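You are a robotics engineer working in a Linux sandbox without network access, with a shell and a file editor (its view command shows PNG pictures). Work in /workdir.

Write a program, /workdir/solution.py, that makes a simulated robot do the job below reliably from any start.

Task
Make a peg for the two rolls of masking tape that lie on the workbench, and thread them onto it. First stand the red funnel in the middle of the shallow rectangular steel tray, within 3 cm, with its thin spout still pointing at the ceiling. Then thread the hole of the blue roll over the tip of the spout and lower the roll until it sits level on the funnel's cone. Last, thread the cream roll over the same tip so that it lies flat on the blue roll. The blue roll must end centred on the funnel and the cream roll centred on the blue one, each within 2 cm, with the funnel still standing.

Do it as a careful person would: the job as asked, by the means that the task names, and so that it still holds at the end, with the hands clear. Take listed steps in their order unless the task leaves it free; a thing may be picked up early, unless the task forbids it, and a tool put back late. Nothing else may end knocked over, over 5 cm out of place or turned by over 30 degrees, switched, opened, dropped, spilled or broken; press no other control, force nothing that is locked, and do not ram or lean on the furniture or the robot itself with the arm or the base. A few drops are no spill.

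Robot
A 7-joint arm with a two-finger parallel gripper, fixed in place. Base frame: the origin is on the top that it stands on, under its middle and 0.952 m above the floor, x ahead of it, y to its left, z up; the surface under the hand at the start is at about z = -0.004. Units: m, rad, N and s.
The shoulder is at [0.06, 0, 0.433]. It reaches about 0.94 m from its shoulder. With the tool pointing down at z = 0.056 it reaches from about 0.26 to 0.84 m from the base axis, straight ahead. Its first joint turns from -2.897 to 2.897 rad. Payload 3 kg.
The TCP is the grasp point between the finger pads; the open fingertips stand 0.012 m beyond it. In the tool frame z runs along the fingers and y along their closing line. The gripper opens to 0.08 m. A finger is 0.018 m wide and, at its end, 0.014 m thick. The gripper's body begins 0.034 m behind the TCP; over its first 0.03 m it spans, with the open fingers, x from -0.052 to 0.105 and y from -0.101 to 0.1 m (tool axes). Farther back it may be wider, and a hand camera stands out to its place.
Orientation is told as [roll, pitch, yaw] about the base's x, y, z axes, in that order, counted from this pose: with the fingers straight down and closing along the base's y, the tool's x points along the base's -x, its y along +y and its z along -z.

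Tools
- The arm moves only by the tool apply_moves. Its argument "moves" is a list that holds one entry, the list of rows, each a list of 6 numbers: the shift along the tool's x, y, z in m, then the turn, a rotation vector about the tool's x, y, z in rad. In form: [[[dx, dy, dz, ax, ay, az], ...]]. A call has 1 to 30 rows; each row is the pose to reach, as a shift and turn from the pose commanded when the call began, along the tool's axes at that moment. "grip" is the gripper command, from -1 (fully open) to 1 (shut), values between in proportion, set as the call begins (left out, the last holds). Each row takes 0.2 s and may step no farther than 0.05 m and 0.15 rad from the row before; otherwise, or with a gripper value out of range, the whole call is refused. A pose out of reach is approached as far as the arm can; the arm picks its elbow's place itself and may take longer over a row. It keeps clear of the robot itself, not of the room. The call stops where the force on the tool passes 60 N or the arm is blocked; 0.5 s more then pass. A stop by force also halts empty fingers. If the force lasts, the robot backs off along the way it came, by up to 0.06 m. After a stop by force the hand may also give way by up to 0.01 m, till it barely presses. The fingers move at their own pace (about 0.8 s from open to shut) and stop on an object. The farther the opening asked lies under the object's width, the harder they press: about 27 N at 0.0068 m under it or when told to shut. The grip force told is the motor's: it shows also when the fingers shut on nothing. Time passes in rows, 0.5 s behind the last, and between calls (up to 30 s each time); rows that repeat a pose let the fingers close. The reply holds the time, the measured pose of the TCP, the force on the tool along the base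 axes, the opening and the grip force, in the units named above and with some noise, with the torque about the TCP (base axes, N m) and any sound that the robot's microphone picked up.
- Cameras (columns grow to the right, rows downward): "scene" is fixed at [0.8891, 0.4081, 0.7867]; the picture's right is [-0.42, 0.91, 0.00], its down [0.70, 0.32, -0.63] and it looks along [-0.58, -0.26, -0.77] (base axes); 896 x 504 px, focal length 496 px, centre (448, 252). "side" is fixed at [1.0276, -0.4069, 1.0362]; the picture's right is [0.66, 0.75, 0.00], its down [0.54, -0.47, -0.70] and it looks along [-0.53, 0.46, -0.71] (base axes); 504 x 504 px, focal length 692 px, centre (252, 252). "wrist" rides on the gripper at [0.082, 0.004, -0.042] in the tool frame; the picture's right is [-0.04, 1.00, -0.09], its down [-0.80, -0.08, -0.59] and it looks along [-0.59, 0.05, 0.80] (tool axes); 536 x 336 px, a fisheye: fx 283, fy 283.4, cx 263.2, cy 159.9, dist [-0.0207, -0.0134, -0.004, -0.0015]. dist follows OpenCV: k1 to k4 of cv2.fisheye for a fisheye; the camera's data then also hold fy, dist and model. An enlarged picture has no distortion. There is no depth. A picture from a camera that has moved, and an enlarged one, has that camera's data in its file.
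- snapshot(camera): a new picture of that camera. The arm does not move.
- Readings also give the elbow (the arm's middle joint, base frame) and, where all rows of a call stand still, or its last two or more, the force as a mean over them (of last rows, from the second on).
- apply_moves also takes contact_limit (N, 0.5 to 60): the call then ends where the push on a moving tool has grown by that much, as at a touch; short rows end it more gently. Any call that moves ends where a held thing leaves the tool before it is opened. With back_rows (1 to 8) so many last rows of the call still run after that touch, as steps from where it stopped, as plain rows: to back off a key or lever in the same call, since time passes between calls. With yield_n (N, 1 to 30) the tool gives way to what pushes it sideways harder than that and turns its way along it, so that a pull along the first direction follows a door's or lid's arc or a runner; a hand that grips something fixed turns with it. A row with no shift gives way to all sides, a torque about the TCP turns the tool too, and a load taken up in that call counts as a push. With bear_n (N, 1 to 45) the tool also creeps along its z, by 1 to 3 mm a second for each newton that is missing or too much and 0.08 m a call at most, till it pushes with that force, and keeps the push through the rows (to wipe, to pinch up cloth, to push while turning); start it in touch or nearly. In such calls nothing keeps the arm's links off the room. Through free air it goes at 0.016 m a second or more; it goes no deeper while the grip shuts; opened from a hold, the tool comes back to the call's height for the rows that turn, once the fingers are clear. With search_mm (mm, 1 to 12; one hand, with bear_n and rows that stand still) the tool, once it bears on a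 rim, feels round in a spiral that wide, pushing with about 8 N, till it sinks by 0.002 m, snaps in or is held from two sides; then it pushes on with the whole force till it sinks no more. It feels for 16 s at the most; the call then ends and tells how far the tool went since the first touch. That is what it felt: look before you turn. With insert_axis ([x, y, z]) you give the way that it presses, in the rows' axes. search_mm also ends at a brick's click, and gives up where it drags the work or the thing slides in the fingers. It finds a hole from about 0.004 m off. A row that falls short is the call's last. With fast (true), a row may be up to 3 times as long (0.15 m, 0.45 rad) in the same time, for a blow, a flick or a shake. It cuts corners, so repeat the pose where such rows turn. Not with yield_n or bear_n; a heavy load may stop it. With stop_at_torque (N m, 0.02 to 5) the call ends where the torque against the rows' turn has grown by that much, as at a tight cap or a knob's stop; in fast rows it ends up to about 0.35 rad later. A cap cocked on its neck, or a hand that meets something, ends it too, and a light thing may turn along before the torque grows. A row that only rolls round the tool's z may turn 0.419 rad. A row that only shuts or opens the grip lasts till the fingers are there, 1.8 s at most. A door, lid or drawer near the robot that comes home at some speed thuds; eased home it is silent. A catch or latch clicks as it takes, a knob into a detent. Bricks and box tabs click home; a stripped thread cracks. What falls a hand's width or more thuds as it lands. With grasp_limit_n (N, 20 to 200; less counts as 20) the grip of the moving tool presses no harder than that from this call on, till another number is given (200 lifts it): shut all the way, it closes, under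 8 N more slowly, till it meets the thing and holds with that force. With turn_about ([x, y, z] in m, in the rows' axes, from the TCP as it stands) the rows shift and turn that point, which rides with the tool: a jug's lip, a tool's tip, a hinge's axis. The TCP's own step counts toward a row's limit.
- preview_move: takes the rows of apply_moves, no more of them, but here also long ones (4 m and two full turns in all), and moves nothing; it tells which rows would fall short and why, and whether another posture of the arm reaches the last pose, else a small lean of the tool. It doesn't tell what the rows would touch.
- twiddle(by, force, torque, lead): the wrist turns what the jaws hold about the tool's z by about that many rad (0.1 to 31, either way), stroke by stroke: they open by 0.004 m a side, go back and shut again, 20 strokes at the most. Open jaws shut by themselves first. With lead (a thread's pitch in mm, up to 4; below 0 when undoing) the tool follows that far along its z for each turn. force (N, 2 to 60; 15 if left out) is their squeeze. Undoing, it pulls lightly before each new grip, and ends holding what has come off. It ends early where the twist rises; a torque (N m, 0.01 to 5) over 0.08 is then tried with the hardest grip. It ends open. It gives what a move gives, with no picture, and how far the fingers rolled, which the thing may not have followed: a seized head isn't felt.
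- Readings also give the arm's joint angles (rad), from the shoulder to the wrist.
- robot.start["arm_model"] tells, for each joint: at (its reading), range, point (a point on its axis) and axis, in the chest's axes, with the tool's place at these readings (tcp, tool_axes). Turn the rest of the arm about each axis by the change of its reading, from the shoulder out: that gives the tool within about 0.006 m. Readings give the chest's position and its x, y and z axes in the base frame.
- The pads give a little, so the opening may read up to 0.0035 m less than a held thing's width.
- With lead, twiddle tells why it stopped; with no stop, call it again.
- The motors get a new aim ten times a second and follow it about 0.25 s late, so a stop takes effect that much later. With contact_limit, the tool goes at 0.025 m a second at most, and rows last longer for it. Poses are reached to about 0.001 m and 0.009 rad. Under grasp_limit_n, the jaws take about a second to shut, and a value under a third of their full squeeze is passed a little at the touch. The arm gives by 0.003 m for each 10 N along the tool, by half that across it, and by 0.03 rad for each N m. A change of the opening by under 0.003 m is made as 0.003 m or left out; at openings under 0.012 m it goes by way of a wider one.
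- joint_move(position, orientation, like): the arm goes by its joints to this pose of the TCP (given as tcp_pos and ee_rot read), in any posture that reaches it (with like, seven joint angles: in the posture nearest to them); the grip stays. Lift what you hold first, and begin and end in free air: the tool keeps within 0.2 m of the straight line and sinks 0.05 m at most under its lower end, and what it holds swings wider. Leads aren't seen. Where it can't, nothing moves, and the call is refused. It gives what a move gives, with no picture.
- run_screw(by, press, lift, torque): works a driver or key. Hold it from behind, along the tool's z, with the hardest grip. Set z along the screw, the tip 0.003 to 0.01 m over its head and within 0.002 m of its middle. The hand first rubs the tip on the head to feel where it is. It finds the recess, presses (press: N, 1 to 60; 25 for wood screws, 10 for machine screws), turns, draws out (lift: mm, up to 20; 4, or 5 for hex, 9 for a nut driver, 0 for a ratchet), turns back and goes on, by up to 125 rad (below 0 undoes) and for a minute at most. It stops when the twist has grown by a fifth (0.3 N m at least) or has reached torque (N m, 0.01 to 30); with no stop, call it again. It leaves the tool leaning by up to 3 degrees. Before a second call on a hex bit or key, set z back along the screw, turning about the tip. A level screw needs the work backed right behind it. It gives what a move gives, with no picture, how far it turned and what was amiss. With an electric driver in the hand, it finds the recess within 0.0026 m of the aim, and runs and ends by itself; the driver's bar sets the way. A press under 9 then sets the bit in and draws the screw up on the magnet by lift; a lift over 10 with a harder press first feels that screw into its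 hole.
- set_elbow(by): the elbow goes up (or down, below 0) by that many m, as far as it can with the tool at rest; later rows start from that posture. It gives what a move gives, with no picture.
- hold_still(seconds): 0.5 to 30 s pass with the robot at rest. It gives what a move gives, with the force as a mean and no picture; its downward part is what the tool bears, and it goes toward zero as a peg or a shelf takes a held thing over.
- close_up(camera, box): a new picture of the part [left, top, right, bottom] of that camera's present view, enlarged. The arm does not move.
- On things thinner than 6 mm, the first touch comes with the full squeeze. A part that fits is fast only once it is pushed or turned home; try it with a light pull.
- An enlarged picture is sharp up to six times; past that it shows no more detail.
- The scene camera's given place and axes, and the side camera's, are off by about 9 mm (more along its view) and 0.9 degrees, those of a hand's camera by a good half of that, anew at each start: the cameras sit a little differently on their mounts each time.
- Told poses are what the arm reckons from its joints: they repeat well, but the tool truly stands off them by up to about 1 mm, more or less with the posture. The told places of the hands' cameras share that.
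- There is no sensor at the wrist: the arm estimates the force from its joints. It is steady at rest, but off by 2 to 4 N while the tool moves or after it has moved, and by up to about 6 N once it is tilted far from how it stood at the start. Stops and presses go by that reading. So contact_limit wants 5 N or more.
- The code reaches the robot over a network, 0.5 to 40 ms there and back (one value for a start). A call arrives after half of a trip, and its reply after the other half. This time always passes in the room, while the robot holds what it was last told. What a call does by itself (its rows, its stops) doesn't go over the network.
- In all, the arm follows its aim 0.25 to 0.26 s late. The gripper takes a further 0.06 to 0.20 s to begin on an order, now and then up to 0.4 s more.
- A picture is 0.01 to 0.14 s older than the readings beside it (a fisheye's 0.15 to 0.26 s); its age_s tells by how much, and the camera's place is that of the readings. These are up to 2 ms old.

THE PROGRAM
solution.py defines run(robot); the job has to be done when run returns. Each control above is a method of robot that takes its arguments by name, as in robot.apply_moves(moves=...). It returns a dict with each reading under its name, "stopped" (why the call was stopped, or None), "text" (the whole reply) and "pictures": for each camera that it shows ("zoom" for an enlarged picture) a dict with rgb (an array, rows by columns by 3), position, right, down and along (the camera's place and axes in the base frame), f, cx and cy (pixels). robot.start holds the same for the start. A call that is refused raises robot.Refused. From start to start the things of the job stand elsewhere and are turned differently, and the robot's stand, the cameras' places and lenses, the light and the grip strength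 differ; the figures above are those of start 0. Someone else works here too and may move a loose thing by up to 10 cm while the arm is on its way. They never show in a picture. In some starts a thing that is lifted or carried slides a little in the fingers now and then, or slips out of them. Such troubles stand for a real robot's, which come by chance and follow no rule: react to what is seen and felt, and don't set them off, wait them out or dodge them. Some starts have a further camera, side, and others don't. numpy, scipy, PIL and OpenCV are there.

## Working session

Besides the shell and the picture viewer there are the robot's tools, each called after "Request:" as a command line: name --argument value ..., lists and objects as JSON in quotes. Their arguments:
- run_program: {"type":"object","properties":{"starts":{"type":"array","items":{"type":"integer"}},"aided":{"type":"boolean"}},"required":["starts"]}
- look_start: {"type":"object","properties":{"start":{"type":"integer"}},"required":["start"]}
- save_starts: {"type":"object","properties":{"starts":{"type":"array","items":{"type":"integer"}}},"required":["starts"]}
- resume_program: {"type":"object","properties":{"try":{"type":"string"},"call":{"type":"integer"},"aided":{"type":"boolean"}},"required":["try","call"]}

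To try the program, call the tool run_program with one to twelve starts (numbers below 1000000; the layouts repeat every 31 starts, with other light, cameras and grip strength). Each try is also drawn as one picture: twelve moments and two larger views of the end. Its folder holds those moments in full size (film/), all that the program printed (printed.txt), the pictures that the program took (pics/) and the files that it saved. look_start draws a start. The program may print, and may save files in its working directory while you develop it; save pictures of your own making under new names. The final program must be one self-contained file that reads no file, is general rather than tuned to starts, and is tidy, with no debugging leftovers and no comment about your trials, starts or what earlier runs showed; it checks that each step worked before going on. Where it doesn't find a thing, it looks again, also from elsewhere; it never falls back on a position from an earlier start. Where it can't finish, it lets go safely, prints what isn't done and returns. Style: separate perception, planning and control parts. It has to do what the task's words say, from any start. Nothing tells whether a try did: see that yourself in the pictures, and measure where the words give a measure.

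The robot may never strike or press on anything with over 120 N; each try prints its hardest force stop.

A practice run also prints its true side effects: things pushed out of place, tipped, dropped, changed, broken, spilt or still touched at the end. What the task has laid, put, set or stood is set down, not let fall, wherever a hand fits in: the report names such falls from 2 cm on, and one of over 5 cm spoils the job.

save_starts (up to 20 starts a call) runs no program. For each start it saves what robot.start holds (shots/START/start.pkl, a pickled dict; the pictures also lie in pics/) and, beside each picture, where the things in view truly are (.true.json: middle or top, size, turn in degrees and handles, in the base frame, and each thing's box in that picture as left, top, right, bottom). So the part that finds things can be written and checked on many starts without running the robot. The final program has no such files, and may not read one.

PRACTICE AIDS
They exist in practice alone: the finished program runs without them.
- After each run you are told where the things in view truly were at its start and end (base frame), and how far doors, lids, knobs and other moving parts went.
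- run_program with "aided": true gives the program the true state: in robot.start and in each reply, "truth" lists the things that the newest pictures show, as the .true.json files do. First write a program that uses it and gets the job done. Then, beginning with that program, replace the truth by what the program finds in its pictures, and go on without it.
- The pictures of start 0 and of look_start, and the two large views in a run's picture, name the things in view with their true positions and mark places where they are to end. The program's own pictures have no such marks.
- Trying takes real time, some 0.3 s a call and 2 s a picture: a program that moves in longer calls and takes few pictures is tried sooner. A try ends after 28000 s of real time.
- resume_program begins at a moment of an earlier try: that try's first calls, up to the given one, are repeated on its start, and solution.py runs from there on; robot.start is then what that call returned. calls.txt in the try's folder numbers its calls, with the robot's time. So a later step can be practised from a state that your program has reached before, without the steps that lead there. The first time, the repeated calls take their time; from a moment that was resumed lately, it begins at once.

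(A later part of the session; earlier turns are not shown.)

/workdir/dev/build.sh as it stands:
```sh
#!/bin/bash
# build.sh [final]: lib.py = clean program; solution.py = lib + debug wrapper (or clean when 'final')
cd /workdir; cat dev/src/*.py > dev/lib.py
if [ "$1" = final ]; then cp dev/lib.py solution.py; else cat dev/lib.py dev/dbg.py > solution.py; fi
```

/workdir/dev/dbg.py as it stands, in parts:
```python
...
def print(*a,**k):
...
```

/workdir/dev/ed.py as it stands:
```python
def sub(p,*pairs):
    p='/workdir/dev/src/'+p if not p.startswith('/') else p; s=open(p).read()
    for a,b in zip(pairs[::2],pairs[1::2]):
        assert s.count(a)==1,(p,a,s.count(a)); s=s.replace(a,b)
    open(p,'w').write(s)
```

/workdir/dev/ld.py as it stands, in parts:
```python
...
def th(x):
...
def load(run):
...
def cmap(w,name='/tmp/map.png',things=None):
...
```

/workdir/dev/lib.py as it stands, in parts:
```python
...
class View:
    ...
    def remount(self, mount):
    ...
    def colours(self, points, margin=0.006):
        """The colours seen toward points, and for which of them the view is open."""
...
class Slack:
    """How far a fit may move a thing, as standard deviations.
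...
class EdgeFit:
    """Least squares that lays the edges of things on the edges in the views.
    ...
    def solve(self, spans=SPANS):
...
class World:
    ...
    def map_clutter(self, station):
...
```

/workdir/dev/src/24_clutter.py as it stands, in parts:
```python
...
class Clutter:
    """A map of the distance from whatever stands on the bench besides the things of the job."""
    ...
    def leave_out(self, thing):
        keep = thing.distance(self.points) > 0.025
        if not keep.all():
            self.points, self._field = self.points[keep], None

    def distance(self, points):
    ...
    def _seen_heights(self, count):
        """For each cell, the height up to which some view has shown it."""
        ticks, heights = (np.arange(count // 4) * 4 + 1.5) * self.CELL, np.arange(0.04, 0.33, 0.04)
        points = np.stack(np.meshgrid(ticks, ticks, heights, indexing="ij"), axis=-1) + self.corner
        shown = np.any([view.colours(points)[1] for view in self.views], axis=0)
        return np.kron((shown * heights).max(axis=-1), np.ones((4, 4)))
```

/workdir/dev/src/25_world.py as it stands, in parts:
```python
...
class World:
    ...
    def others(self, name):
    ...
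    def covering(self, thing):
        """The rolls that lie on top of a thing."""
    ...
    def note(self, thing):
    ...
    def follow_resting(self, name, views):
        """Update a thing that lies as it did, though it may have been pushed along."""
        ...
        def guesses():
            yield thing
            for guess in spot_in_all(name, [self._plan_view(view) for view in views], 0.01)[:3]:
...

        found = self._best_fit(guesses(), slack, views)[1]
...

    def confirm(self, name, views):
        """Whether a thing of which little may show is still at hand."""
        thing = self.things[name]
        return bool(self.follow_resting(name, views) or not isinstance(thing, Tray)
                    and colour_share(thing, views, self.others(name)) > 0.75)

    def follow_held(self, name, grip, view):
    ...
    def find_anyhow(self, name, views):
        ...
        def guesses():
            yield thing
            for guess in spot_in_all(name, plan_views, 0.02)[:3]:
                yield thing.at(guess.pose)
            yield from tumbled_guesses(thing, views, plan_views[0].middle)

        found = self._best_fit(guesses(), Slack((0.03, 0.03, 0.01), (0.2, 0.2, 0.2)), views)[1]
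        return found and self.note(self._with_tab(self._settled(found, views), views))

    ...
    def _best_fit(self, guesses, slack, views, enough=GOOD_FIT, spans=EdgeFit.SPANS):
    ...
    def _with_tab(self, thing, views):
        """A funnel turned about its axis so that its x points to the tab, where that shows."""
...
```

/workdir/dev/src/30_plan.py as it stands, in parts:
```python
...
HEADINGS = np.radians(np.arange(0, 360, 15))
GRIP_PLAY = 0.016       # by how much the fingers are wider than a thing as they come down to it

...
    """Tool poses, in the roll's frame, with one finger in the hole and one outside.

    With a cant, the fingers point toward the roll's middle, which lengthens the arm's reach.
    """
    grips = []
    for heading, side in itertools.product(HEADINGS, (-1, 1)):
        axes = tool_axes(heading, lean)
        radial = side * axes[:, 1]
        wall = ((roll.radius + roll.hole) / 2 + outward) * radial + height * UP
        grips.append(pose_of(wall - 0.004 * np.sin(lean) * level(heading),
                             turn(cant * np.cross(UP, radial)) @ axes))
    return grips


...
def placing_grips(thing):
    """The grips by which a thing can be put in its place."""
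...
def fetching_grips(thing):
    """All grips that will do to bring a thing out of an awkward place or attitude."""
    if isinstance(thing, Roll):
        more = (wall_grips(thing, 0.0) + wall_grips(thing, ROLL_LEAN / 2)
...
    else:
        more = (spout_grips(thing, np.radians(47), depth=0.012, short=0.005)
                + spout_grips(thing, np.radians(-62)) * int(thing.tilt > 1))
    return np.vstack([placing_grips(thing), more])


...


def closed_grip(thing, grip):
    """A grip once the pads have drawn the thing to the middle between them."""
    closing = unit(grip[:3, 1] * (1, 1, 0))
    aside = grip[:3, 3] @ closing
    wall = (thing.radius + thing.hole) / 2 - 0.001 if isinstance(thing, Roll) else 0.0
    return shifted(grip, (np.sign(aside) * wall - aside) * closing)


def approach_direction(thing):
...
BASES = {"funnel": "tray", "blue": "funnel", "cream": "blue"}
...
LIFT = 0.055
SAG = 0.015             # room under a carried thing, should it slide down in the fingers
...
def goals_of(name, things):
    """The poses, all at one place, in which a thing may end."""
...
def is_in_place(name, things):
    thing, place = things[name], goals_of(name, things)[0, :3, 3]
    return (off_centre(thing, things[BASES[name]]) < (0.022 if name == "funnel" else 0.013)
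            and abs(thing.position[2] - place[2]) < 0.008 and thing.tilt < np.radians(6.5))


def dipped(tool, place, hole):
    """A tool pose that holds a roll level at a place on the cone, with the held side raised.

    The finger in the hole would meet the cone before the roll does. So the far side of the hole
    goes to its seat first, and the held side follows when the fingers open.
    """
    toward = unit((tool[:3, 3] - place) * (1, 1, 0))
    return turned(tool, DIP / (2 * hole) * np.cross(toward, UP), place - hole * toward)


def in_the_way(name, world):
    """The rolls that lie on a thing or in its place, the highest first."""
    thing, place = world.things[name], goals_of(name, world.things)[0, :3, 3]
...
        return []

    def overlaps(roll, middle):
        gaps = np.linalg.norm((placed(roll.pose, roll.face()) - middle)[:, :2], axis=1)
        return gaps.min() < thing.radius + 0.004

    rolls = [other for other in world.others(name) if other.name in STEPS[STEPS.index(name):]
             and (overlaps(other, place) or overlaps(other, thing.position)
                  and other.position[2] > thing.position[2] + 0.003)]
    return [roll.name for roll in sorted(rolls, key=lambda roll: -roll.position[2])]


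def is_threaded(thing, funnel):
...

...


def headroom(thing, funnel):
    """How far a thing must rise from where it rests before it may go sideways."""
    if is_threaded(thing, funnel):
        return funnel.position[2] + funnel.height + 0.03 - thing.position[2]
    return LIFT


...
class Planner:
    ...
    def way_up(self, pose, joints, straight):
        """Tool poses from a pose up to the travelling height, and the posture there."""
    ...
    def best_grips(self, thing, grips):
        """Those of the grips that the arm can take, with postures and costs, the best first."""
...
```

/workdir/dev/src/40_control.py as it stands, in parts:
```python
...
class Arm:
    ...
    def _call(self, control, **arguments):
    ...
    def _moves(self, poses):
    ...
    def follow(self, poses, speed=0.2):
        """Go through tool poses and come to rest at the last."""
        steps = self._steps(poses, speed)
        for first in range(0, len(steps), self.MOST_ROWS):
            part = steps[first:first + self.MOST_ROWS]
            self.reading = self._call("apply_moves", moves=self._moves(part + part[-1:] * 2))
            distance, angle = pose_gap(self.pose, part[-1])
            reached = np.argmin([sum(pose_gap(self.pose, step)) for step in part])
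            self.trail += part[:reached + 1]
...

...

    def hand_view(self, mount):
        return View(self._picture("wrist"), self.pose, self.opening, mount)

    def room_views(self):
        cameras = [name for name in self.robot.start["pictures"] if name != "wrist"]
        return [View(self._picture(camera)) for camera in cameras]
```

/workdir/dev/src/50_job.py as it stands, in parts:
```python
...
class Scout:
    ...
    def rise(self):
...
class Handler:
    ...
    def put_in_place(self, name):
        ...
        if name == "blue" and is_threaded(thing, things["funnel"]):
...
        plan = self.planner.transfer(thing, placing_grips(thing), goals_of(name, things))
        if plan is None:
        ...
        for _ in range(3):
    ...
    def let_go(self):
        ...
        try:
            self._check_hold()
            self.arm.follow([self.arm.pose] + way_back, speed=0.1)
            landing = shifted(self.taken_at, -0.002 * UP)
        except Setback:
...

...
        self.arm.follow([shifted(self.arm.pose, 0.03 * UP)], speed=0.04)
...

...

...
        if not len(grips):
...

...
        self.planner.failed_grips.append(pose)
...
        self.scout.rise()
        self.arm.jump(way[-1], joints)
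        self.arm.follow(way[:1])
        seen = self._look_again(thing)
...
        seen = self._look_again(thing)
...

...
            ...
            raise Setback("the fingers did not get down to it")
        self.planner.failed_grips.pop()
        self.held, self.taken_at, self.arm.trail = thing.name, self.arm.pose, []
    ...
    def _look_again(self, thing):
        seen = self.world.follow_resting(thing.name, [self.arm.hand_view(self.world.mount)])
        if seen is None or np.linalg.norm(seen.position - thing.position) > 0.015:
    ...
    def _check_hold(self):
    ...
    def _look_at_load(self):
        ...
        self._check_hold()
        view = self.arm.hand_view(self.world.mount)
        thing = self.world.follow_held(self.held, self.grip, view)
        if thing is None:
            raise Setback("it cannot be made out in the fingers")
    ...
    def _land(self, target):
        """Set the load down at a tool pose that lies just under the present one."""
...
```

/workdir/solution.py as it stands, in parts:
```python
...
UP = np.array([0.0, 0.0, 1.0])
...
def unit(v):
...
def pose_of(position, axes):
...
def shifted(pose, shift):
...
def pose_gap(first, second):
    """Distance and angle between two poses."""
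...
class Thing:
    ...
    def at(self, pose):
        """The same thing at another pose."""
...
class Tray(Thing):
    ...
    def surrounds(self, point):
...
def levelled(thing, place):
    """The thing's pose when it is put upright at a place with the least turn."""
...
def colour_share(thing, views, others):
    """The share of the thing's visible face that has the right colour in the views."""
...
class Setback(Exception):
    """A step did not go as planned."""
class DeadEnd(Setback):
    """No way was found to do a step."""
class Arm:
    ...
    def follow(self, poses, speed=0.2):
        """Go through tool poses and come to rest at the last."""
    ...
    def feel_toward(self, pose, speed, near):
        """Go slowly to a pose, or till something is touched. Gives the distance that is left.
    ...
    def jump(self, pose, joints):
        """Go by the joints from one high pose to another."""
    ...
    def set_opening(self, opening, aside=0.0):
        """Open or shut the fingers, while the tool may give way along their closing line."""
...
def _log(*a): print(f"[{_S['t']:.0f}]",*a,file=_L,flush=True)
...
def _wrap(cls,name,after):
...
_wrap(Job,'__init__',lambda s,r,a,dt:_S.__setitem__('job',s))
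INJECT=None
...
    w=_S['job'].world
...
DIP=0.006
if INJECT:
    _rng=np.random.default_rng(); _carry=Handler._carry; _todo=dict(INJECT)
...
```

```bash
cd /workdir && python - <<'E'
import sys; sys.path.insert(0,'dev')
from ed import sub
sub('25_world.py','''                yield thing.at(guess.pose)

        found = self._best_fit(guesses(), slack, views)[1]
        return found and self.note(self._with_tab(found, views))
''','''                yield thing.at(guess.pose if name == "tray" else levelled(thing, guess.position))

        found = self._best_fit(guesses(), slack, views)[1]
        return found and self.note(found)
''')
sub('30_plan.py','''def wall_grips(roll, lean, cant=0.0, outward=-0.001, depth=0.003):''','''def wall_grips(roll, lean, cant=0.0, outward=-0.001, height=0.0235):''',
'''* radial + (roll.height - depth) * UP''','''* radial + height * UP''',
'''                + wall_grips(thing, 0.0, cant=np.radians(28), outward=0.005, depth=-0.002))''',
'''                + wall_grips(thing, 0.0, np.radians(28), 0.005, thing.height + 0.002))''',
'''def closed_grip(thing, grip):''','''def levelling_touches(roll):
    """Tool poses, in a leaning roll's frame, with the shut fingertips on its highest part."""
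    high = unit(UP - roll.axis[2] * roll.axis) * (roll.radius - 0.007) + roll.height * roll.axis
    return np.linalg.inv(roll.pose) @ np.array(
        [pose_of(roll.position + high - axes @ (-0.009, 0, 0.012), axes)
         for axes in (tool_axes(heading, ROLL_LEAN) for heading in HEADINGS)])


def closed_grip(thing, grip):''',
'''ROLL_DIP = np.radians(12)
''','''DIP = 0.017             # by how much the held side of a roll is the higher as it meets the cone
''','''ROLL_DIP * np.cross(toward, UP)''','''DIP / (2 * hole) * np.cross(toward, UP)''',
'''    thing, place = world.things[name], goals_of(name, world.things)[0, :3, 3]

''','''    thing, place = world.things[name], goals_of(name, world.things)[0, :3, 3]
    if is_loaded_in_tray(thing, world):
        return []

''','''def headroom(thing, funnel):''','''def is_loaded_in_tray(thing, world):
    """Whether the thing is the funnel, standing in the tray with a roll on it."""
    return (isinstance(thing, Funnel) and thing.tilt < 0.05
            and world.things["tray"].surrounds(thing.position)
            and any(is_threaded(other, thing) for other in world.others(thing.name)))


def headroom(thing, funnel):''')
sub('50_job.py','''            return self._reseat(thing)
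''','''            return self._press_level(thing)
        if is_loaded_in_tray(thing, self.world):
            return self._recentre(thing)
''')
p='dev/src/50_job.py'; s=open(p).read()
a=s.index('    def _reseat('); b=s.index('        self.planner.failed_grips.pop()')
s=s[:a]+'''    def _press_level(self, roll):
        """Press down the high side of a roll that leans on the cone."""
        touch, joints = self._best_grip(roll, levelling_touches(roll))
        seen, pose = self._approach(roll, touch, joints, 0.0)
        seated = levelled(seen, goals_of(roll.name, self.world.things)[0, :3, 3]) @ touch
        self.arm.feel_toward(shifted(pose, 0.004 * UP), speed=0.025, near=0.004)
        self.arm.feel_toward(pose_of(seated[:3, 3], pose[:3, :3]), speed=0.005, near=0.002)
        self.arm.follow([shifted(self.arm.pose, 0.03 * UP)], speed=0.04)
        self.fallen.discard(roll.name)

    def _recentre(self, funnel):
        """Move the funnel to the middle of the tray, together with the rolls on it."""
        self._pick_up(funnel, *self._best_grip(funnel, placing_grips(funnel)), [0.01 * UP])
        shift = (self.world.things["tray"].position - funnel.centre) * (1, 1, 0)
        self.arm.follow([shifted(self.arm.pose, shift)], speed=0.03)
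        self._land(shifted(self.taken_at, shift))
        for roll in self.world.covering(funnel):
            self.world.note(roll.at(shifted(roll.pose, shift)))

    def _best_grip(self, thing, grips):
        grips, joints, _ = self.planner.best_grips(thing, grips)
        if not len(grips):
            raise DeadEnd("there is no clear way to it")
        return grips[0], joints[0]

    def _approach(self, thing, grip, joints, opening):
        """Bring the fingers over a grip. Gives the thing as last seen, and the pose of the grip."""
        pose, over = thing.pose @ grip, 0.055 * approach_direction(thing)
        self.planner.failed_grips.append(pose)
        way, joints = self.planner.way_up(shifted(pose, over), joints, 0.07)
        self.scout.rise()
        self.arm.jump(way[-1], joints)
        self.arm.follow(way[:1])
        seen = self._look_again(thing)
        self.arm.set_opening(opening)
        self.arm.follow([shifted(pose, seen.position - thing.position + over)], speed=0.08)
        seen = self._look_again(thing)
        return seen, shifted(pose, seen.position - thing.position)

    def _pick_up(self, thing, grip, joints, shifts):
        seen, pose = self._approach(thing, grip, joints, thing.grip_width + GRIP_PLAY)
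        above = self.arm.pose
        if self.arm.feel_toward(pose, speed=0.025, near=0.002) > 0.005:
            self.arm.follow([above], speed=0.05)
            raise Setback("the fingers did not get down to it")
'''+s[b:]
open(p,'w').write(s)
E
dev/build.sh; python - <<'E'
# test build: force one levelling press and one recentring per run
s=open('/workdir/solution.py').read()
s=s.replace("INJECT=None\n","""INJECT=None
_iip=is_in_place; _todo2={'press':1,'rec':1}
def is_in_place(name,things):
    w=_S['job'].world
    if name=='blue' and _todo2['press'] and is_threaded(things['blue'],things['funnel']): return False
    if name=='funnel' and _todo2['rec'] and not _todo2['press'] and is_threaded(things['cream' if things['tray'].position[1]>0.1 else 'blue'],things['funnel']): return False
    return _iip(name,things)
_wrap(Handler,'_press_level',lambda s,r,a,dt:(_todo2.__setitem__('press',0),_log('PRESSED')))
_wrap(Handler,'_recentre',lambda s,r,a,dt:(_todo2.__setitem__('rec',0),_log('RECENTRED')))
DIP=0.006
""")
open('/workdir/solution.py','w').write(s)
E
```

```text
(no output)
```

Request:
run_program --starts '[16,13,17,18]' --aided true

```text
start 16: the program ran to its end; ended at 58 s after 60 calls; force stops 0; side effects: none; picture: runs/019_start16/film.png
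truly, at the start (base frame, m): funnel middle [0.807, 0.083, 0.051], turned 103.0 degrees; drip tray top [0.556, 0.014, -0.004], turned 14.0 degrees; masking tape middle [0.31, 0.135, 0.004], turned -157.0 degrees; masking tape middle [0.27, -0.025, 0.004], turned -24.0 degrees; steel drip tray middle [0.556, 0.014, 0.001], turned 14.0 degrees
truly, at the end (base frame, m): funnel middle [0.807, 0.083, 0.051], turned 103.0 degrees; drip tray top [0.556, 0.014, -0.004], turned 14.0 degrees; masking tape middle [0.31, 0.135, 0.004], turned -157.0 degrees; masking tape middle [0.27, -0.025, 0.004], turned -24.0 degrees
funnel: there is no clear way to take it
Traceback (most recent call last):
  File "solution.py", line 1885, in _take_turn
    self.handler.put_in_place(name)
    ~~~~~~~~~~~~~~~~~~~~~~~~~^^^^^^
  File "solution.py", line 1683, in put_in_place
    return self.put_aside(name)
           ~~~~~~~~~~~~~~^^^^^^
  File "solution.py", line 1703, in put_aside
    raise DeadEnd("there is no clear way to take it")
<run_path>.DeadEnd: there is no clear way to take it

During handling of the above exception, another exception occurred:

Traceback (most recent call last):
  File "solution.py", line 1988, in run
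    try: _run(_Robot(robot))
         ~~~~^^^^^^^^^^^^^^^
  File "solution.py", line 1905, in run
    job.work()
    ~~~~~~~~^^
  File "solution.py", line 1871, in work
    self._take_turn(undone[0])
    ~~~~~~~~~~~~~~~^^^^^^^^^^^
  File "solution.py", line 1895, in _take_turn
    self.scout.map_anew()
    ~~~~~~~~~~~~~~~~~~~^^
  File "solution.py", line 1608, in map_anew
    for station in self._look_at(place, self.STEEP, parallax=True):
                   ~~~~~~~~~~~~~^^^^^^^^^^^^^^^^^^^^^^^^^^^^^^^^^^
  File "solution.py", line 1648, in _look_at
    lookouts = [self.planner.lookout(place * (1, 1, 0), *lookout) for lookout in lookouts]
                ~~~~~~~~~~~~~~~~~~~~^^^^^^^^^^^^^^^^^^^^^^^^^^^^^
  File "solution.py", line 1354, in lookout
    _, joints, cost = self.postures(pose[None])
                      ~~~~~~~~~~~~~^^^^^^^^^^^^
  File "solution.py", line 1292, in postures
    cost = self._posture_cost(joints, miss) + 0.2 * np.abs(joints[:, 2] * joints[:, 1])
           ~~~~~~~~~~~~~~~~~~^^^^^^^^^^^^^^
  File "solution.py", line 1302, in _posture_cost
    return cost + self._room_cost(*self._arm_balls(arm_frames(joints)))
                  ~~~~~~~~~~~~~~~^^^^^^^^^^^^^^^^^^^^^^^^^^^^^^^^^^^^^^
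  File "solution.py", line 1314, in _room_cost
    cost += risk((self.world.clutter.distance(middles) - radii).min(axis=-1), 0.06, 0.004)
                  ~~~~~~~~~~~~~~~~~~~~~~~~~~~^^^^^^^^^
  File "solution.py", line 821, in distance
    self._field = self._build()
                  ~~~~~~~~~~~^^
  File "solution.py", line 832, in _build
    tops[tops > np.maximum(seen - 0.02, 0.07)] = self.TALLEST
         ^^^^^^^^^^^^^^^^^^^^^^^^^^^^^^^^^^^^
ValueError: operands could not be broadcast together with shapes (260,260) (4,4)

start 13: the program ran to its end; ended at 333 s after 241 calls; force stops 0; side effects: none; picture: runs/019_start13/film.png
truly, at the start (base frame, m): funnel middle [0.595, 0.486, 0.066], turned 69.0 degrees; drip tray top [0.524, 0.111, 0.004], turned 136.0 degrees; masking tape middle [0.273, 0.043, 0.013], turned -151.0 degrees; masking tape middle [0.283, -0.209, 0.013], turned 65.0 degrees
truly, at the end (base frame, m): funnel middle [0.522, 0.116, 0.071], turned 121.0 degrees; drip tray top [0.524, 0.111, 0.004], turned 136.0 degrees; masking tape middle [0.528, 0.106, 0.052], turned -149.0 degrees; masking tape middle [0.528, 0.106, 0.079], turned 62.0 degrees; steel drip tray middle [0.524, 0.111, 0.009], turned 136.0 degrees
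truly, parts that move: bench scale tare button slides from 0 (shut) to 2 (open) mm: -0 at the start, -0 to -0 on the way, -0 at the end
blue: stopped in row 4: the held thing left the tool; the commanded pose is now the measured one
cream: stopped in row 5: the held thing left the tool; the commanded pose is now the measured one
Done: both rolls are on the funnel.

start 17: the program ran to its end; ended at 374 s after 267 calls; force stops 0; side effects: none; picture: runs/019_start17/film.png
truly, at the start (base frame, m): funnel middle [0.368, -0.69, 0.059], turned -17.0 degrees; drip tray top [0.134, -0.533, 0.0], turned -43.0 degrees; masking tape middle [0.013, -0.328, 0.009], turned 139.0 degrees; masking tape middle [-0.082, -0.196, 0.009], turned 20.0 degrees; steel drip tray middle [0.134, -0.533, 0.005], turned -43.0 degrees
truly, at the end (base frame, m): funnel middle [0.144, -0.538, 0.063], turned -35.0 degrees; drip tray top [0.134, -0.533, 0.0], turned -43.0 degrees; masking tape middle [0.135, -0.532, 0.045], turned 145.0 degrees; masking tape middle [-0.082, -0.196, 0.009], turned 20.0 degrees; steel drip tray middle [0.134, -0.533, 0.005], turned -43.0 degrees
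funnel: it is no longer where it was
funnel: it is no longer where it was
funnel: it is no longer where it was
funnel: it is no longer where it was
funnel: it is no longer where it was
funnel: it is no longer where it was
funnel: it is no longer where it was
funnel: it is no longer where it was
funnel: it is no longer where it was
funnel: it is no longer where it was
funnel: it is no longer where it was
Not done: standing the funnel in the middle of the tray; seating the blue roll on the funnel; laying the cream roll on the blue one

start 18: the program ran to its end; ended at 287 s after 209 calls; force stops 0; side effects: none; picture: runs/019_start18/film.png
truly, at the start (base frame, m): funnel middle [0.617, 0.393, 0.059], turned 140.0 degrees; drip tray top [0.55, 0.138, -0.004], turned -156.0 degrees; masking tape middle [0.317, 0.169, 0.005], turned -134.0 degrees; masking tape middle [0.257, -0.213, 0.005], turned -40.0 degrees; lid middle [0.294, -0.017, 0.146], turned -29.0 degrees; steel drip tray middle [0.55, 0.138, 0.001], turned -156.0 degrees; penetrating oil can middle [0.294, -0.017, 0.073], turned -29.0 degrees
truly, at the end (base frame, m): funnel middle [0.544, 0.138, 0.063], turned -171.0 degrees; drip tray top [0.55, 0.138, -0.004], turned -156.0 degrees; masking tape middle [0.555, 0.14, 0.044], turned -141.0 degrees; masking tape middle [0.563, 0.143, 0.071], turned -39.0 degrees; steel drip tray middle [0.55, 0.138, 0.001], turned -156.0 degrees
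truly, parts that move: oil can trigger turns from 0 (shut) to 12 (open) degrees: -0 at the start, -0 to -0 on the way, -0 at the end; bench scale tare button slides from 0 (shut) to 2 (open) mm: -0 at the start, -0 to -0 on the way, -0 at the end
funnel: it is no longer where it was
Done: both rolls are on the funnel.
```

```bash
cd /workdir; head -8 runs/019_start16/log.txt | cut -c1-150; head -7 runs/018_start16/log.txt | cut -c1-150; cat > /tmp/a.py <<'E'
import sys; sys.path.insert(0,'dev')
from ld import *
ims=[]
for r in ('019_start16','018_start16'):
    d,V,w,P=load(r); ims.append(cmap(w,None,{k:th(x) for k,x in d['plans'][0].items()})[100:800,150:850])
cv2.imwrite('/tmp/a.png',np.hstack(ims))
E
python /tmp/a.py
```

```text
[50] measure v23 q0.97 0.4s funnel [809.2  73.8  -6.4] tilt 0.0 ERR [-0.3 -0.1  1. ] tilt 0 dyaw 2 [ 54.  116.7]
[50] measure v23 q0.86 1.0s tray [555.   14.7  -6.4] tilt 0.0 [92.7 64.4 16.2]
[50] measure v23 q0.98 0.4s blue [309.5 135.2  -6.4] tilt 0.0 ERR [-0.5  0.2  1.3] tilt 0 [52.8 35.6 23.4]
[50] measure v23 q0.98 0.3s cream [269.8 -25.2  -6.4] tilt 0.0 ERR [-0.2 -0.2  1.4] tilt 0 [52.8 35.8 23.5]
[50] calibrate True 8 [ 2.  -2.3  0.9 -2.2 -7.3 -5.3] bench -6.4 7.2s
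[50] plan funnel 0.5s None
[50] plan funnel 0.3s None
[50] SAY funnel: there is no clear way to take it
[50] measure v23 q0.97 0.4s funnel [809.1  74.   -7.1] tilt 0.0 ERR [-0.7  0.   0.4] tilt 0 dyaw 4 [ 54.  117.1]
[50] measure v23 q0.87 0.9s tray [554.9  14.8  -7.1] tilt 0.0 [92.7 64.4 16.2]
[50] measure v23 q0.98 0.4s blue [309.4 135.2  -7.1] tilt 0.0 ERR [-0.6  0.2  0.6] tilt 0 [52.7 35.6 23.4]
[50] measure v23 q0.98 0.3s cream [269.7 -25.1  -7.1] tilt 0.0 ERR [-0.3 -0.1  0.6] tilt 0 [52.8 35.8 23.5]
[50] calibrate True 8 [ 2.2 -2.3  1.7 -2.1 -7.5 -5.4] bench -7.1 7.4s
[50] plan funnel 0.6s cost 0.17 head 62->137 lean 20 zmax 0.14 zmid 0.14 q [0.1 1.1 0.  1.3 0.5 0.6 1.7]
[65] follow_resting v24 q0.91 0.1s funnel [810.   72.9  -6.6] tilt 0.0 ERR [ 0.6 -0.9  1. ] tilt 0 dyaw 2 Traceback (most recent call last):
  File "/tmp/a.py", line 5, in <module>
    d,V,w,P=load(r); ims.append(cmap(w,None,{k:th(x) for k,x in d['plans'][0].items()})[100:800,150:850])
                                ~~~~^^^^^^^^^^^^^^^^^^^^^^^^^^^^^^^^^^^^^^^^^^^^^^^^^^^
  File "/workdir/dev/ld.py", line 17, in cmap
    c=w.clutter; c.distance(np.zeros((1,3))); F=c._field
                 ~~~~~~~~~~^^^^^^^^^^^^^^^^^
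  File "/workdir/dev/lib.py", line 821, in distance
    self._field = self._build()
                  ~~~~~~~~~~~^^
  File "/workdir/dev/lib.py", line 832, in _build
    tops[tops > np.maximum(seen - 0.02, 0.07)] = self.TALLEST
         ^^^^^^^^^^^^^^^^^^^^^^^^^^^^^^^^^^^^
ValueError: operands could not be broadcast together with shapes (260,260) (4,4) 
```

View /tmp/a.png

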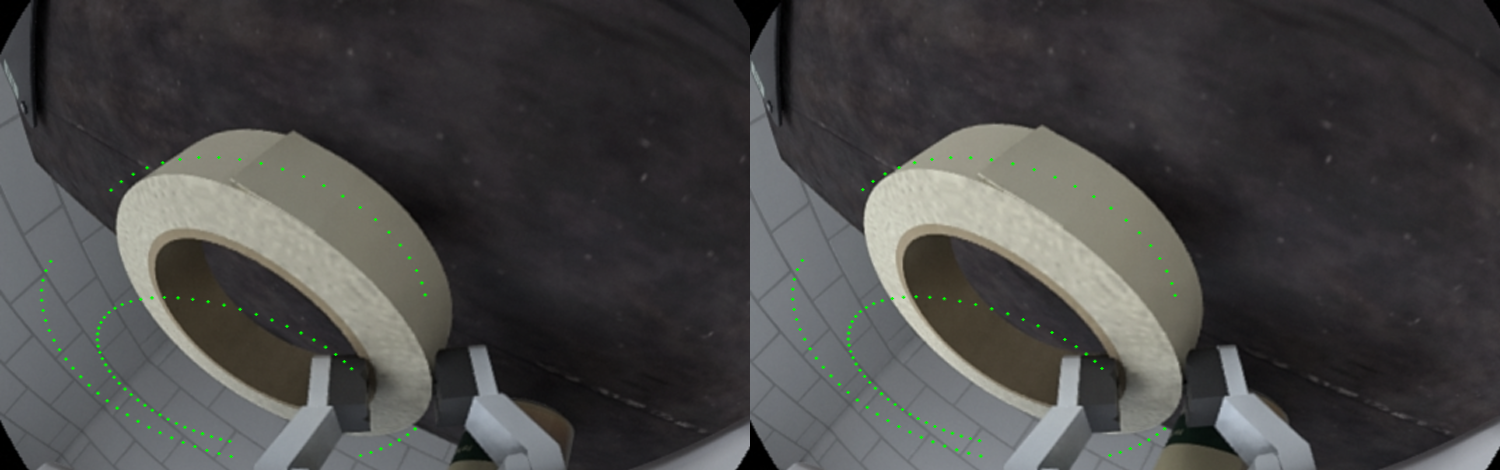

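```bash
cd /workdir && python - <<'E'
import sys; sys.path.insert(0,'dev')
from ed import sub
sub('24_clutter.py','''        shown = np.any([view.colours(points)[1] for view in self.views], axis=0)
''','''        shown = np.zeros(points.shape[:-1], bool)
        for view in self.views:
            shown |= view.colours(points)[1]
''')
E
dev/build.sh; cat > /tmp/a.py <<'E'
import sys; sys.path.insert(0,'dev')
from ld import *
ims=[]
for r in ('019_start16','017_start13'):
    d,V,w,P=load(r); w.things={k:th(x) for k,x in d['plans'][0].items()}; w.clutter=Clutter(w.bench)
    f=w.things['funnel'].position; t=w.things['tray'].position
    for k in range(8):
        n=len(w.clutter.points); w.map_clutter(V[3*k:3*k+3]); p=w.clutter.points[n:]
        near=np.min([np.linalg.norm((p-(f+s*(t-f)))[:,:2],axis=1) for s in np.linspace(0,1,9)],axis=0)<0.11
        if near.any(): print(r,k,V[3*k].position,p[near][:8].tolist().__len__(),p[near][:8])
    ims.append(cmap(w,None)[100:800,150:850])
cv2.imwrite('/tmp/a.png',np.hstack(ims))
E
python /tmp/a.py
```

```text
019_start16 5 [0.258 0.229 0.548] 8 [[ 0.477  0.084  0.061]
 [ 0.479  0.092  0.061]
 [ 0.507  0.036  0.043]
 [ 0.509  0.044  0.04 ]
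 [ 0.494 -0.029  0.063]
 [ 0.517  0.043  0.045]
 [ 0.499 -0.039  0.069]
 [ 0.501 -0.03   0.067]]
017_start13 0 [0.562 0.311 0.483] 2 [[0.52  0.552 0.04 ]
 [0.521 0.553 0.055]]
017_start13 1 [0.43  0.459 0.554] 7 [[0.529 0.554 0.031]
 [0.528 0.561 0.038]
 [0.536 0.553 0.035]
 [0.535 0.56  0.044]
 [0.534 0.568 0.049]
 [0.544 0.56  0.042]
 [0.543 0.568 0.048]]
017_start13 7 [ 0.196 -0.272  0.483] 1 [[0.666 0.525 0.013]]
```

View /tmp/a.png

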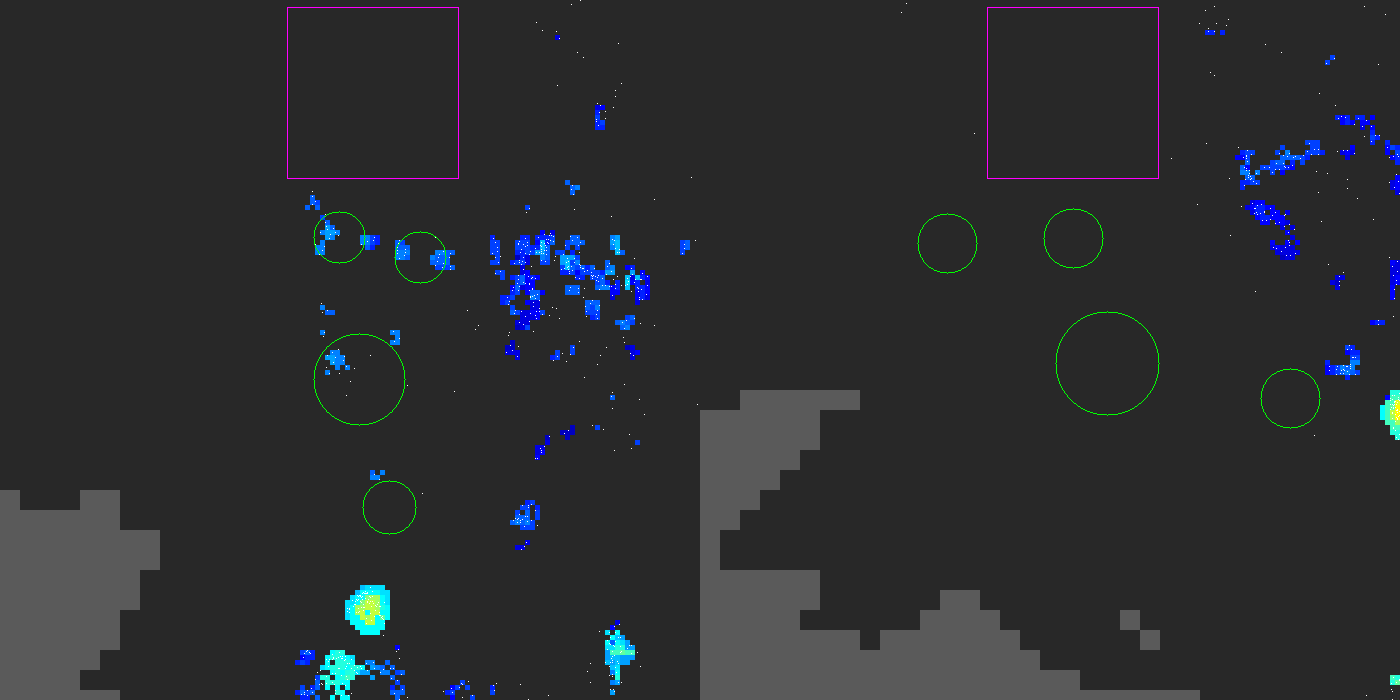

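```bash
cd /workdir; cat > /tmp/a.py <<'E'
import sys; sys.path.insert(0,'dev')
from ld import *
np.set_printoptions(precision=1)
for r in ('019_start16','018_start16'):
    d,V,w,P=load(r); w.things={k:th(x) for k,x in d['plans'][0].items()}
    for k in range(12,21):
        v=V[k]; v.remount(w.mount)
        f=EdgeFit([w.things['blue'],w.things['cream']],[Slack(),Slack()],[v]).solve()
        print(r,k,v.told[:3,3]*1000,(v.told-v.tool@d['camera'])[:3,3]*1000,[((a.position-b.position)*1000)[:2] for a,b in zip(f.things,f.first)])
E
python /tmp/a.py; sed -n 30,46p runs/019_start16/calls.txt | cut -c1-130; ls runs/019_start16/pics | head -40 | tr '\n' ' '; grep -ho '"age_s": [0-9.]*' runs/019_start16/pics/*wrist*.json | tr '\n' ' '
```

```text
019_start16 12 [357.3  53.4 480.2] [-0.2  0.1  0.2] [array([-0.1, -0.3]), array([-0.4, -0.4])]
019_start16 13 [323.5  61.2 484.3] [ 0.1  0.2 -0.1] [array([ 0.1, -0.1]), array([-0.2, -0.1])]
019_start16 14 [367.2  85.8 488.2] [-0.1 -0.2 -0.4] [array([ 0.1, -0.6]), array([-0.1, -0.6])]
019_start16 15 [259.4 226.8 549.7] [ 0.5  0.  -0.4] [array([0.2, 0.3]), array([0.2, 0.2])]
019_start16 16 [268.8 261.2 545.9] [-0.1  0.2  0. ] [array([ 2.1, -3.5]), array([ 2.2, -4.1])]
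019_start16 17 [291.7 217.5 557.7] [0.3 0.2 0.2] [array([ 0.1, -0. ]), array([ 0.1, -0. ])]
019_start16 18 [337.4  75.3 550.1] [-0.1  0.3  0.1] [array([-0.1,  0.1]), array([-0.4, -0.1])]
019_start16 19 [365.6  95.9 542.8] [0.1 0.2 0.1] [array([0.5, 0. ]), array([-0. , -0.2])]
019_start16 20 [360.5  47.5 555.9] [ 0.2  0.  -0.3] [array([ 0.6, -1. ]), array([ 0.2, -1.2])]
018_start16 12 [357.3  53.  479.5] [ 0.   0.2 -0.3] [array([-0. , -0.3]), array([-0.2, -0.4])]
018_start16 13 [324.   61.1 484.6] [ 0.   0.3 -0.1] [array([-0.3, -0.3]), array([-0.6, -0.3])]
018_start16 14 [367.1  87.  489.1] [-0.4  0.3  0. ] [array([-0.1,  0. ]), array([-0.3, -0. ])]
018_start16 15 [259.2 228.  549.4] [ 0.2  0.  -0.4] [array([-0.1,  0.2]), array([-0. ,  0.1])]
018_start16 16 [269.5 259.6 545.4] [ 0.1 -0.  -0.2] [array([0. , 0.2]), array([0. , 0.2])]
018_start16 17 [291.9 217.5 558.4] [ 0.1 -0.1 -0.1] [array([ 0.1, -0.4]), array([ 0.1, -0.5])]
018_start16 18 [338.3  75.2 550.2] [-0.   0.   0.1] [array([0.1, 0. ]), array([-0.5, -0.2])]
018_start16 19 [364.8  96.4 541.9] [0.1 0.1 0.1] [array([ 0.4, -0.1]), array([-0.1, -0.4])]
018_start16 20 [360.9  47.  555.7] [-0.1 -0.   0. ] [array([ 0. , -0.4]), array([-0.5, -0.6])]
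30 26.1 s apply_moves
31 26.1 s snapshot
32 28.4 s joint_move
33 29.5 s apply_moves
34 29.5 s snapshot
35 30.6 s apply_moves
36 30.6 s snapshot
37 31.9 s apply_moves
38 31.9 s snapshot
39 34.8 s joint_move
40 35.9 s apply_moves
41 35.9 s snapshot
42 37.0 s apply_moves
43 37.0 s snapshot
44 38.3 s apply_moves
45 38.3 s snapshot
46 40.0 s joint_move
000_scene.json 000_scene.png 000_side.json 000_side.png 000_wrist.json 000_wrist.png 002_scene.json 002_scene.png 003_side.json 003_side.png 006_wrist.json 006_wrist.png 008_wrist.json 008_wrist.png 011_wrist.json 011_wrist.png 014_wrist.json 014_wrist.png 017_wrist.json 017_wrist.png 019_wrist.json 019_wrist.png 023_wrist.json 023_wrist.png 025_wrist.json 025_wrist.png 027_wrist.json 027_wrist.png 031_wrist.json 031_wrist.png 033_wrist.json 033_wrist.png 035_wrist.json 035_wrist.png 039_wrist.json 039_wrist.png 041_wrist.json 041_wrist.png 043_wrist.json 043_wrist.png "age_s": 0.196 "age_s": 0.202 "age_s": 0.183 "age_s": 0.197 "age_s": 0.2 "age_s": 0.19 "age_s": 0.205 "age_s": 0.18 "age_s": 0.194 "age_s": 0.208 "age_s": 0.178 "age_s": 0.192 "age_s": 0.183 "age_s": 0.194 "age_s": 0.208 "age_s": 0.189 "age_s": 0.176 "age_s": 0.189 "age_s": 0.18 "age_s": 0.19 "age_s": 0.18 "age_s": 0.195 "age_s": 0.185 "age_s": 0.188 "age_s": 0.203 
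```

```bash
cd /workdir && python - <<'E'
import sys; sys.path.insert(0,'dev')
from ed import sub
sub('40_control.py','''    def hand_view(self, mount):
''','''    def hand_view(self, mount):
        """A picture is older than its told place, so it is taken once the hand is at rest."""
        for _ in range(4):
            before = self.pose
            self.reading = self._call("hold_still", seconds=0.5)
            if np.less(pose_gap(before, self.pose), (0.0006, 0.002)).all():
                break
''','''self._moves(part + part[-1:] * 2))''','''self._moves(part + part[-1:] * 2))''')
sub('24_clutter.py','''        keep = thing.distance(self.points) > 0.025
''','''        """Drop the points that lie on a known thing or over it."""
        under = self.points * (1, 1, 0) + thing.position[2] * UP
        keep = (thing.distance(self.points) > 0.025) & (thing.distance(under) > 0.01)
''')
sub('25_world.py','''        """Whether a thing of which little may show is still at hand."""
        thing = self.things[name]
        return bool(self.follow_resting(name, views) or not isinstance(thing, Tray)
                    and colour_share(thing, views, self.others(name)) > 0.75)
''','''        """Update a resting thing; if rolls hide most of it, its colour vouches for it."""
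        thing, found = self.things[name], self.follow_resting(name, views)
        if found is None and name != "tray" and self.covering(thing):
            return thing if colour_share(thing, views, self.others(name)) > 0.75 else None
        return found
''')
sub('50_job.py','''        seen = self.world.follow_resting(thing.name, [self''','''        seen = self.world.confirm(thing.name, [self''',
'''        self._check_hold()
        view = self.arm.hand_view(self.world.mount)
''','''        view = self.arm.hand_view(self.world.mount)
        self._check_hold()
''')
E
cat > dev/force.py <<'E'
# test build: force one levelling press and one recentring per run
s=open('/workdir/solution.py').read()
s=s.replace("INJECT=None\n","""INJECT=None
_iip=is_in_place; _todo2={'press':1,'rec':1}
def is_in_place(name,things):
    if name=='blue' and _todo2['press'] and is_threaded(things['blue'],things['funnel']): return False
    if name=='funnel' and _todo2['rec'] and not _todo2['press'] and is_threaded(things['cream' if things['tray'].position[1]>0.1 else 'blue'],things['funnel']): return False
    return _iip(name,things)
_wrap(Handler,'_press_level',lambda s,r,a,dt:(_todo2.__setitem__('press',0),_log('PRESSED')))
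_wrap(Handler,'_recentre',lambda s,r,a,dt:(_todo2.__setitem__('rec',0),_log('RECENTRED')))
DIP=0.006
""")
open('/workdir/solution.py','w').write(s)
E
dev/build.sh; for s in 13 17 18; do echo == $s; grep -v "'grip': -" runs/019_start$s/log.txt | grep -v tray | grep -B9 -A2 -E "PRESSED|RECENTRED" | cut -c1-125; done
```

```text
== 13
[172]   #134 apply_moves {'grip': 0.28} [0.5158, 0.0556, 0.0759] F [-1.1, 0.2, -0.6] w 0.0287 0.1  [] 
[186] find_anyhow v43 q0.99 0.1s blue [526.7 109.1  39. ] tilt 2.6 ERR [-0.4 -0.4  0.4] tilt 3 
[186] follow_resting v43 q0.89 0.1s funnel [526.6 110.9   4.3] tilt 0.0 ERR [-1.4 -0.1  0.3] tilt 0 dyaw 3 
[186] find_anyhow v43 q0.89 0.1s funnel [526.6 110.9   4.3] tilt 0.0 ERR [-1.4 -0.1  0.3] tilt 0 dyaw 3 
[192] follow_resting v44 q1.00 0.0s blue [526.1 108.9  39.2] tilt 2.6 ERR [-1.  -0.7  0.5] tilt 3 
[193]   #148 apply_moves {'grip': 1.0} [0.5328, 0.1617, 0.2073] F [1.5, 3.3, 3.0] w 0.0 48.9  [] 
[195] follow_resting v45 q1.00 0.0s blue [526.1 109.1  39.3] tilt 2.6 ERR [-1.  -0.5  0.6] tilt 3 
[198]   #151 apply_moves {'contact_limit': 5} [0.5327, 0.1637, 0.0871] F [2.7, 3.9, 3.4] w 0.0 48.9  [] 
[200]   #152 apply_moves {'contact_limit': 5} [0.5334, 0.1677, 0.0809] F [2.6, 2.7, 3.0] w 0.0 49.0  [] 
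[202] PRESSED
[214] find_anyhow v47 q0.98 0.1s blue [526.9 110.3  38.6] tilt 0.5 ERR [-0.1  0.2 -0. ] tilt 1 
[214] follow_resting v47 q0.88 0.1s funnel [526.7 111.2   4.3] tilt 0.0 ERR [-1.3  0.2  0.3] tilt 0 dyaw 3 
--
[299] find_anyhow v60 q0.95 0.1s blue [527.  110.6  38.8] tilt 0.2 ERR [ 0.1 -0.4  0.1] tilt 0 
[299] follow_resting v60 q0.87 0.1s funnel [526.7 110.9   4.6] tilt 0.0 ERR [-1.3 -0.1  0.5] tilt 0 dyaw 3 
[299] find_anyhow v60 q0.87 0.1s funnel [526.7 110.9   4.6] tilt 0.0 ERR [-1.3 -0.1  0.5] tilt 0 dyaw 3 
[304] follow_resting v61 q0.60 0.1s funnel [526.9 110.8   4.8] tilt 0.0 ERR [-1.1 -0.2  0.8] tilt 0 dyaw 3 
[305]   #222 apply_moves {'grip': 0.21} [0.5268, 0.1108, 0.2353] F [-2.1, 0.6, 0.0] w 0.0319 0.0  [] 
[307] follow_resting v62 q0.82 0.0s funnel [528.2 111.6   5.1] tilt 0.0 ERR [0.1 0.6 1. ] tilt 0 dyaw 3 
[310]   #225 apply_moves {'contact_limit': 5} [0.5281, 0.1117, 0.111] F [-0.9, -0.9, 3.0] w 0.0319 0.1  [] 
[311]   #226 apply_moves {'grip': 1.0} [0.5281, 0.1117, 0.1111] F [-0.5, -0.6, 3.0] w 0.0174 64.2  [] 
[317]   #230 apply_moves {'contact_limit': 5} [0.5273, 0.1068, 0.1114] F [-2.2, -0.2, 0.3] w 0.0174 63.9 stopped in row 12: t
[320] RECENTRED
[332] find_anyhow v64 q0.95 0.1s cream [527.5 106.2  66. ] tilt 0.2 ERR [-0.5  0.2  0.5] tilt 0 
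[332] follow_resting v64 q0.93 0.1s blue [527.3 106.4  38.9] tilt 0.2 ERR [-0.7  0.5  0.3] tilt 0 
== 17
[162]   #129 apply_moves {'grip': 0.32} [0.0946, -0.4962, 0.0679] F [2.5, -3.6, 0.0] w 0.0271 0.1  [] 
[175] find_anyhow v43 q0.99 0.1s blue [ 134.4 -530.4   33.4] tilt 6.7 ERR [ 0.4  0.6 -0.2] tilt 7 
[175] follow_resting v43 q0.90 0.1s funnel [ 136.8 -532.9    0.7] tilt 0.0 ERR [ 1.5  1.1 -0.3] tilt 0 dyaw 5 
[175] find_anyhow v43 q0.90 0.1s funnel [ 136.8 -532.9    0.7] tilt 0.0 ERR [ 1.5  1.1 -0.3] tilt 0 dyaw 5 
[180] follow_resting v44 q1.00 0.0s blue [ 134.1 -530.    33.7] tilt 6.7 ERR [ 0.1  1.  -0. ] tilt 7 
[182]   #143 apply_moves {'grip': 1.0} [0.1658, -0.5589, 0.2023] F [-0.1, -0.2, -0.1] w 0.0 26.9  [] 
[184] follow_resting v45 q1.00 0.0s blue [ 134.  -529.5   33.6] tilt 6.7 ERR [ 0.   1.5 -0.1] tilt 7 
[186]   #146 apply_moves {'contact_limit': 5} [0.1679, -0.5619, 0.0816] F [0.0, 2.0, 1.3] w 0.0 27.0  [] 
[190]   #147 apply_moves {'contact_limit': 5} [0.1751, -0.5698, 0.0728] F [-1.1, 0.2, -0.6] w 0.0 27.2  [] 
[192] PRESSED
[203] find_anyhow v47 q0.99 0.1s blue [ 135.6 -531.7   32.1] tilt 0.3 ERR [ 0.6  0.3 -0.5] tilt 0 
[203] follow_resting v47 q0.88 0.1s funnel [ 136.  -531.9    0.8] tilt 0.0 ERR [ 0.6  1.1 -0.1] tilt 0 dyaw 5 
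== 18
[167]   #129 apply_moves {'grip': 0.29} [0.609, 0.1424, 0.0683] F [-0.7, -2.3, -0.6] w 0.0281 0.1  [] 
[180] find_anyhow v43 q0.99 0.1s blue [554.8 138.9  32.8] tilt 2.3 ERR [ 0.2 -0.7  1.1] tilt 2 
[180] follow_resting v43 q0.90 0.1s funnel [554.  138.4  -1.1] tilt 0.0 ERR [ 0.5 -0.8  2.6] tilt 0 dyaw 3 
[180] find_anyhow v43 q0.90 0.1s funnel [554.  138.4  -1.1] tilt 0.0 ERR [ 0.5 -0.8  2.6] tilt 0 dyaw 3 
[186] follow_resting v44 q1.00 0.0s blue [556.1 137.6  32.8] tilt 2.3 ERR [ 1.5 -2.   1.1] tilt 2 
[187]   #143 apply_moves {'grip': 1.0} [0.525, 0.0972, 0.201] F [-1.2, -2.7, -0.3] w 0.0 31.7  [] 
[189] follow_resting v45 q0.99 0.0s blue [556.1 137.2  32.7] tilt 2.3 ERR [ 1.4 -2.4  1.1] tilt 2 
[192]   #146 apply_moves {'contact_limit': 5} [0.5251, 0.0937, 0.0806] F [-0.7, -0.9, 0.4] w 0.0 32.1  [] 
[194]   #147 apply_moves {'contact_limit': 5} [0.5212, 0.094, 0.0749] F [-0.4, -1.4, 0.8] w 0.0 32.2  [] 
[195] PRESSED
[207] find_anyhow v47 q1.00 0.1s blue [554.8 138.6  32.6] tilt 2.3 ERR [ 0.1 -1.   1.9] tilt 2 
[207] follow_resting v47 q0.90 0.1s funnel [554.1 138.2  -1.1] tilt 0.0 ERR [ 0.5 -1.1  2.6] tilt 0 dyaw 3 
--
[253] find_anyhow v54 q0.88 0.1s blue [553.9 138.2  32.2] tilt 1.1 ERR [ 0.1 -0.7  1.5] tilt 1 
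[253] follow_resting v54 q0.93 0.1s funnel [554.1 138.4  -1. ] tilt 0.0 ERR [ 0.6 -0.9  2.6] tilt 0 dyaw 3 
[253] find_anyhow v54 q0.93 0.1s funnel [554.1 138.4  -1. ] tilt 0.0 ERR [ 0.6 -0.9  2.6] tilt 0 dyaw 3 
[258] follow_resting v55 q0.69 0.1s funnel [553.9 139.1  -0.5] tilt 0.0 ERR [ 0.3 -0.2  3.1] tilt 0 dyaw 3 
[260]   #190 apply_moves {'grip': 0.21} [0.5549, 0.1379, 0.2291] F [-0.5, -2.4, -0.1] w 0.0317 0.0  [] 
[262] follow_resting v56 q0.88 0.1s funnel [553.7 139.4  -0.4] tilt 0.0 ERR [0.2 0.2 3.2] tilt 0 dyaw 3 
[265]   #193 apply_moves {'contact_limit': 5} [0.554, 0.1392, 0.1047] F [-0.2, -0.1, 0.0] w 0.0317 0.2  [] 
[266]   #194 apply_moves {'grip': 1.0} [0.554, 0.1393, 0.1047] F [-0.4, 0.2, -0.1] w 0.0174 41.4  [] 
[272]   #198 apply_moves {'contact_limit': 5} [0.5551, 0.1395, 0.105] F [0.8, -1.0, -0.8] w 0.0174 40.9 stopped in row 12: th
[275] RECENTRED
[287] find_anyhow v58 q0.95 0.1s cream [563.7 141.8  59.9] tilt 0.8 ERR [ 0.8 -1.2  2.2] tilt 0 
[287] follow_resting v58 q0.85 0.1s blue [555.  139.2  31.9] tilt 0.8 ERR [ 0.1 -0.8  1.2] tilt 0 
```

```bash
cd /workdir && python - <<'E'
import sys; sys.path.insert(0,'dev')
from ed import sub
sub('50_job.py','''        seated = levelled(seen, goals_of(roll.name, self.world.things)[0, :3, 3]) @ touch
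''','''        seat = goals_of(roll.name, self.world.things)[0, :3, 3]
        seated = levelled(seen, seat - 0.001 * UP) @ touch
''')
sub('30_plan.py','np.radians(6.5))','np.radians(5))')
E
dev/build.sh; python dev/force.py; sed -i "s/^INJECT=None/INJECT={'cream':(0.0,0.15)}/" solution.py
```

```text
(no output)
```

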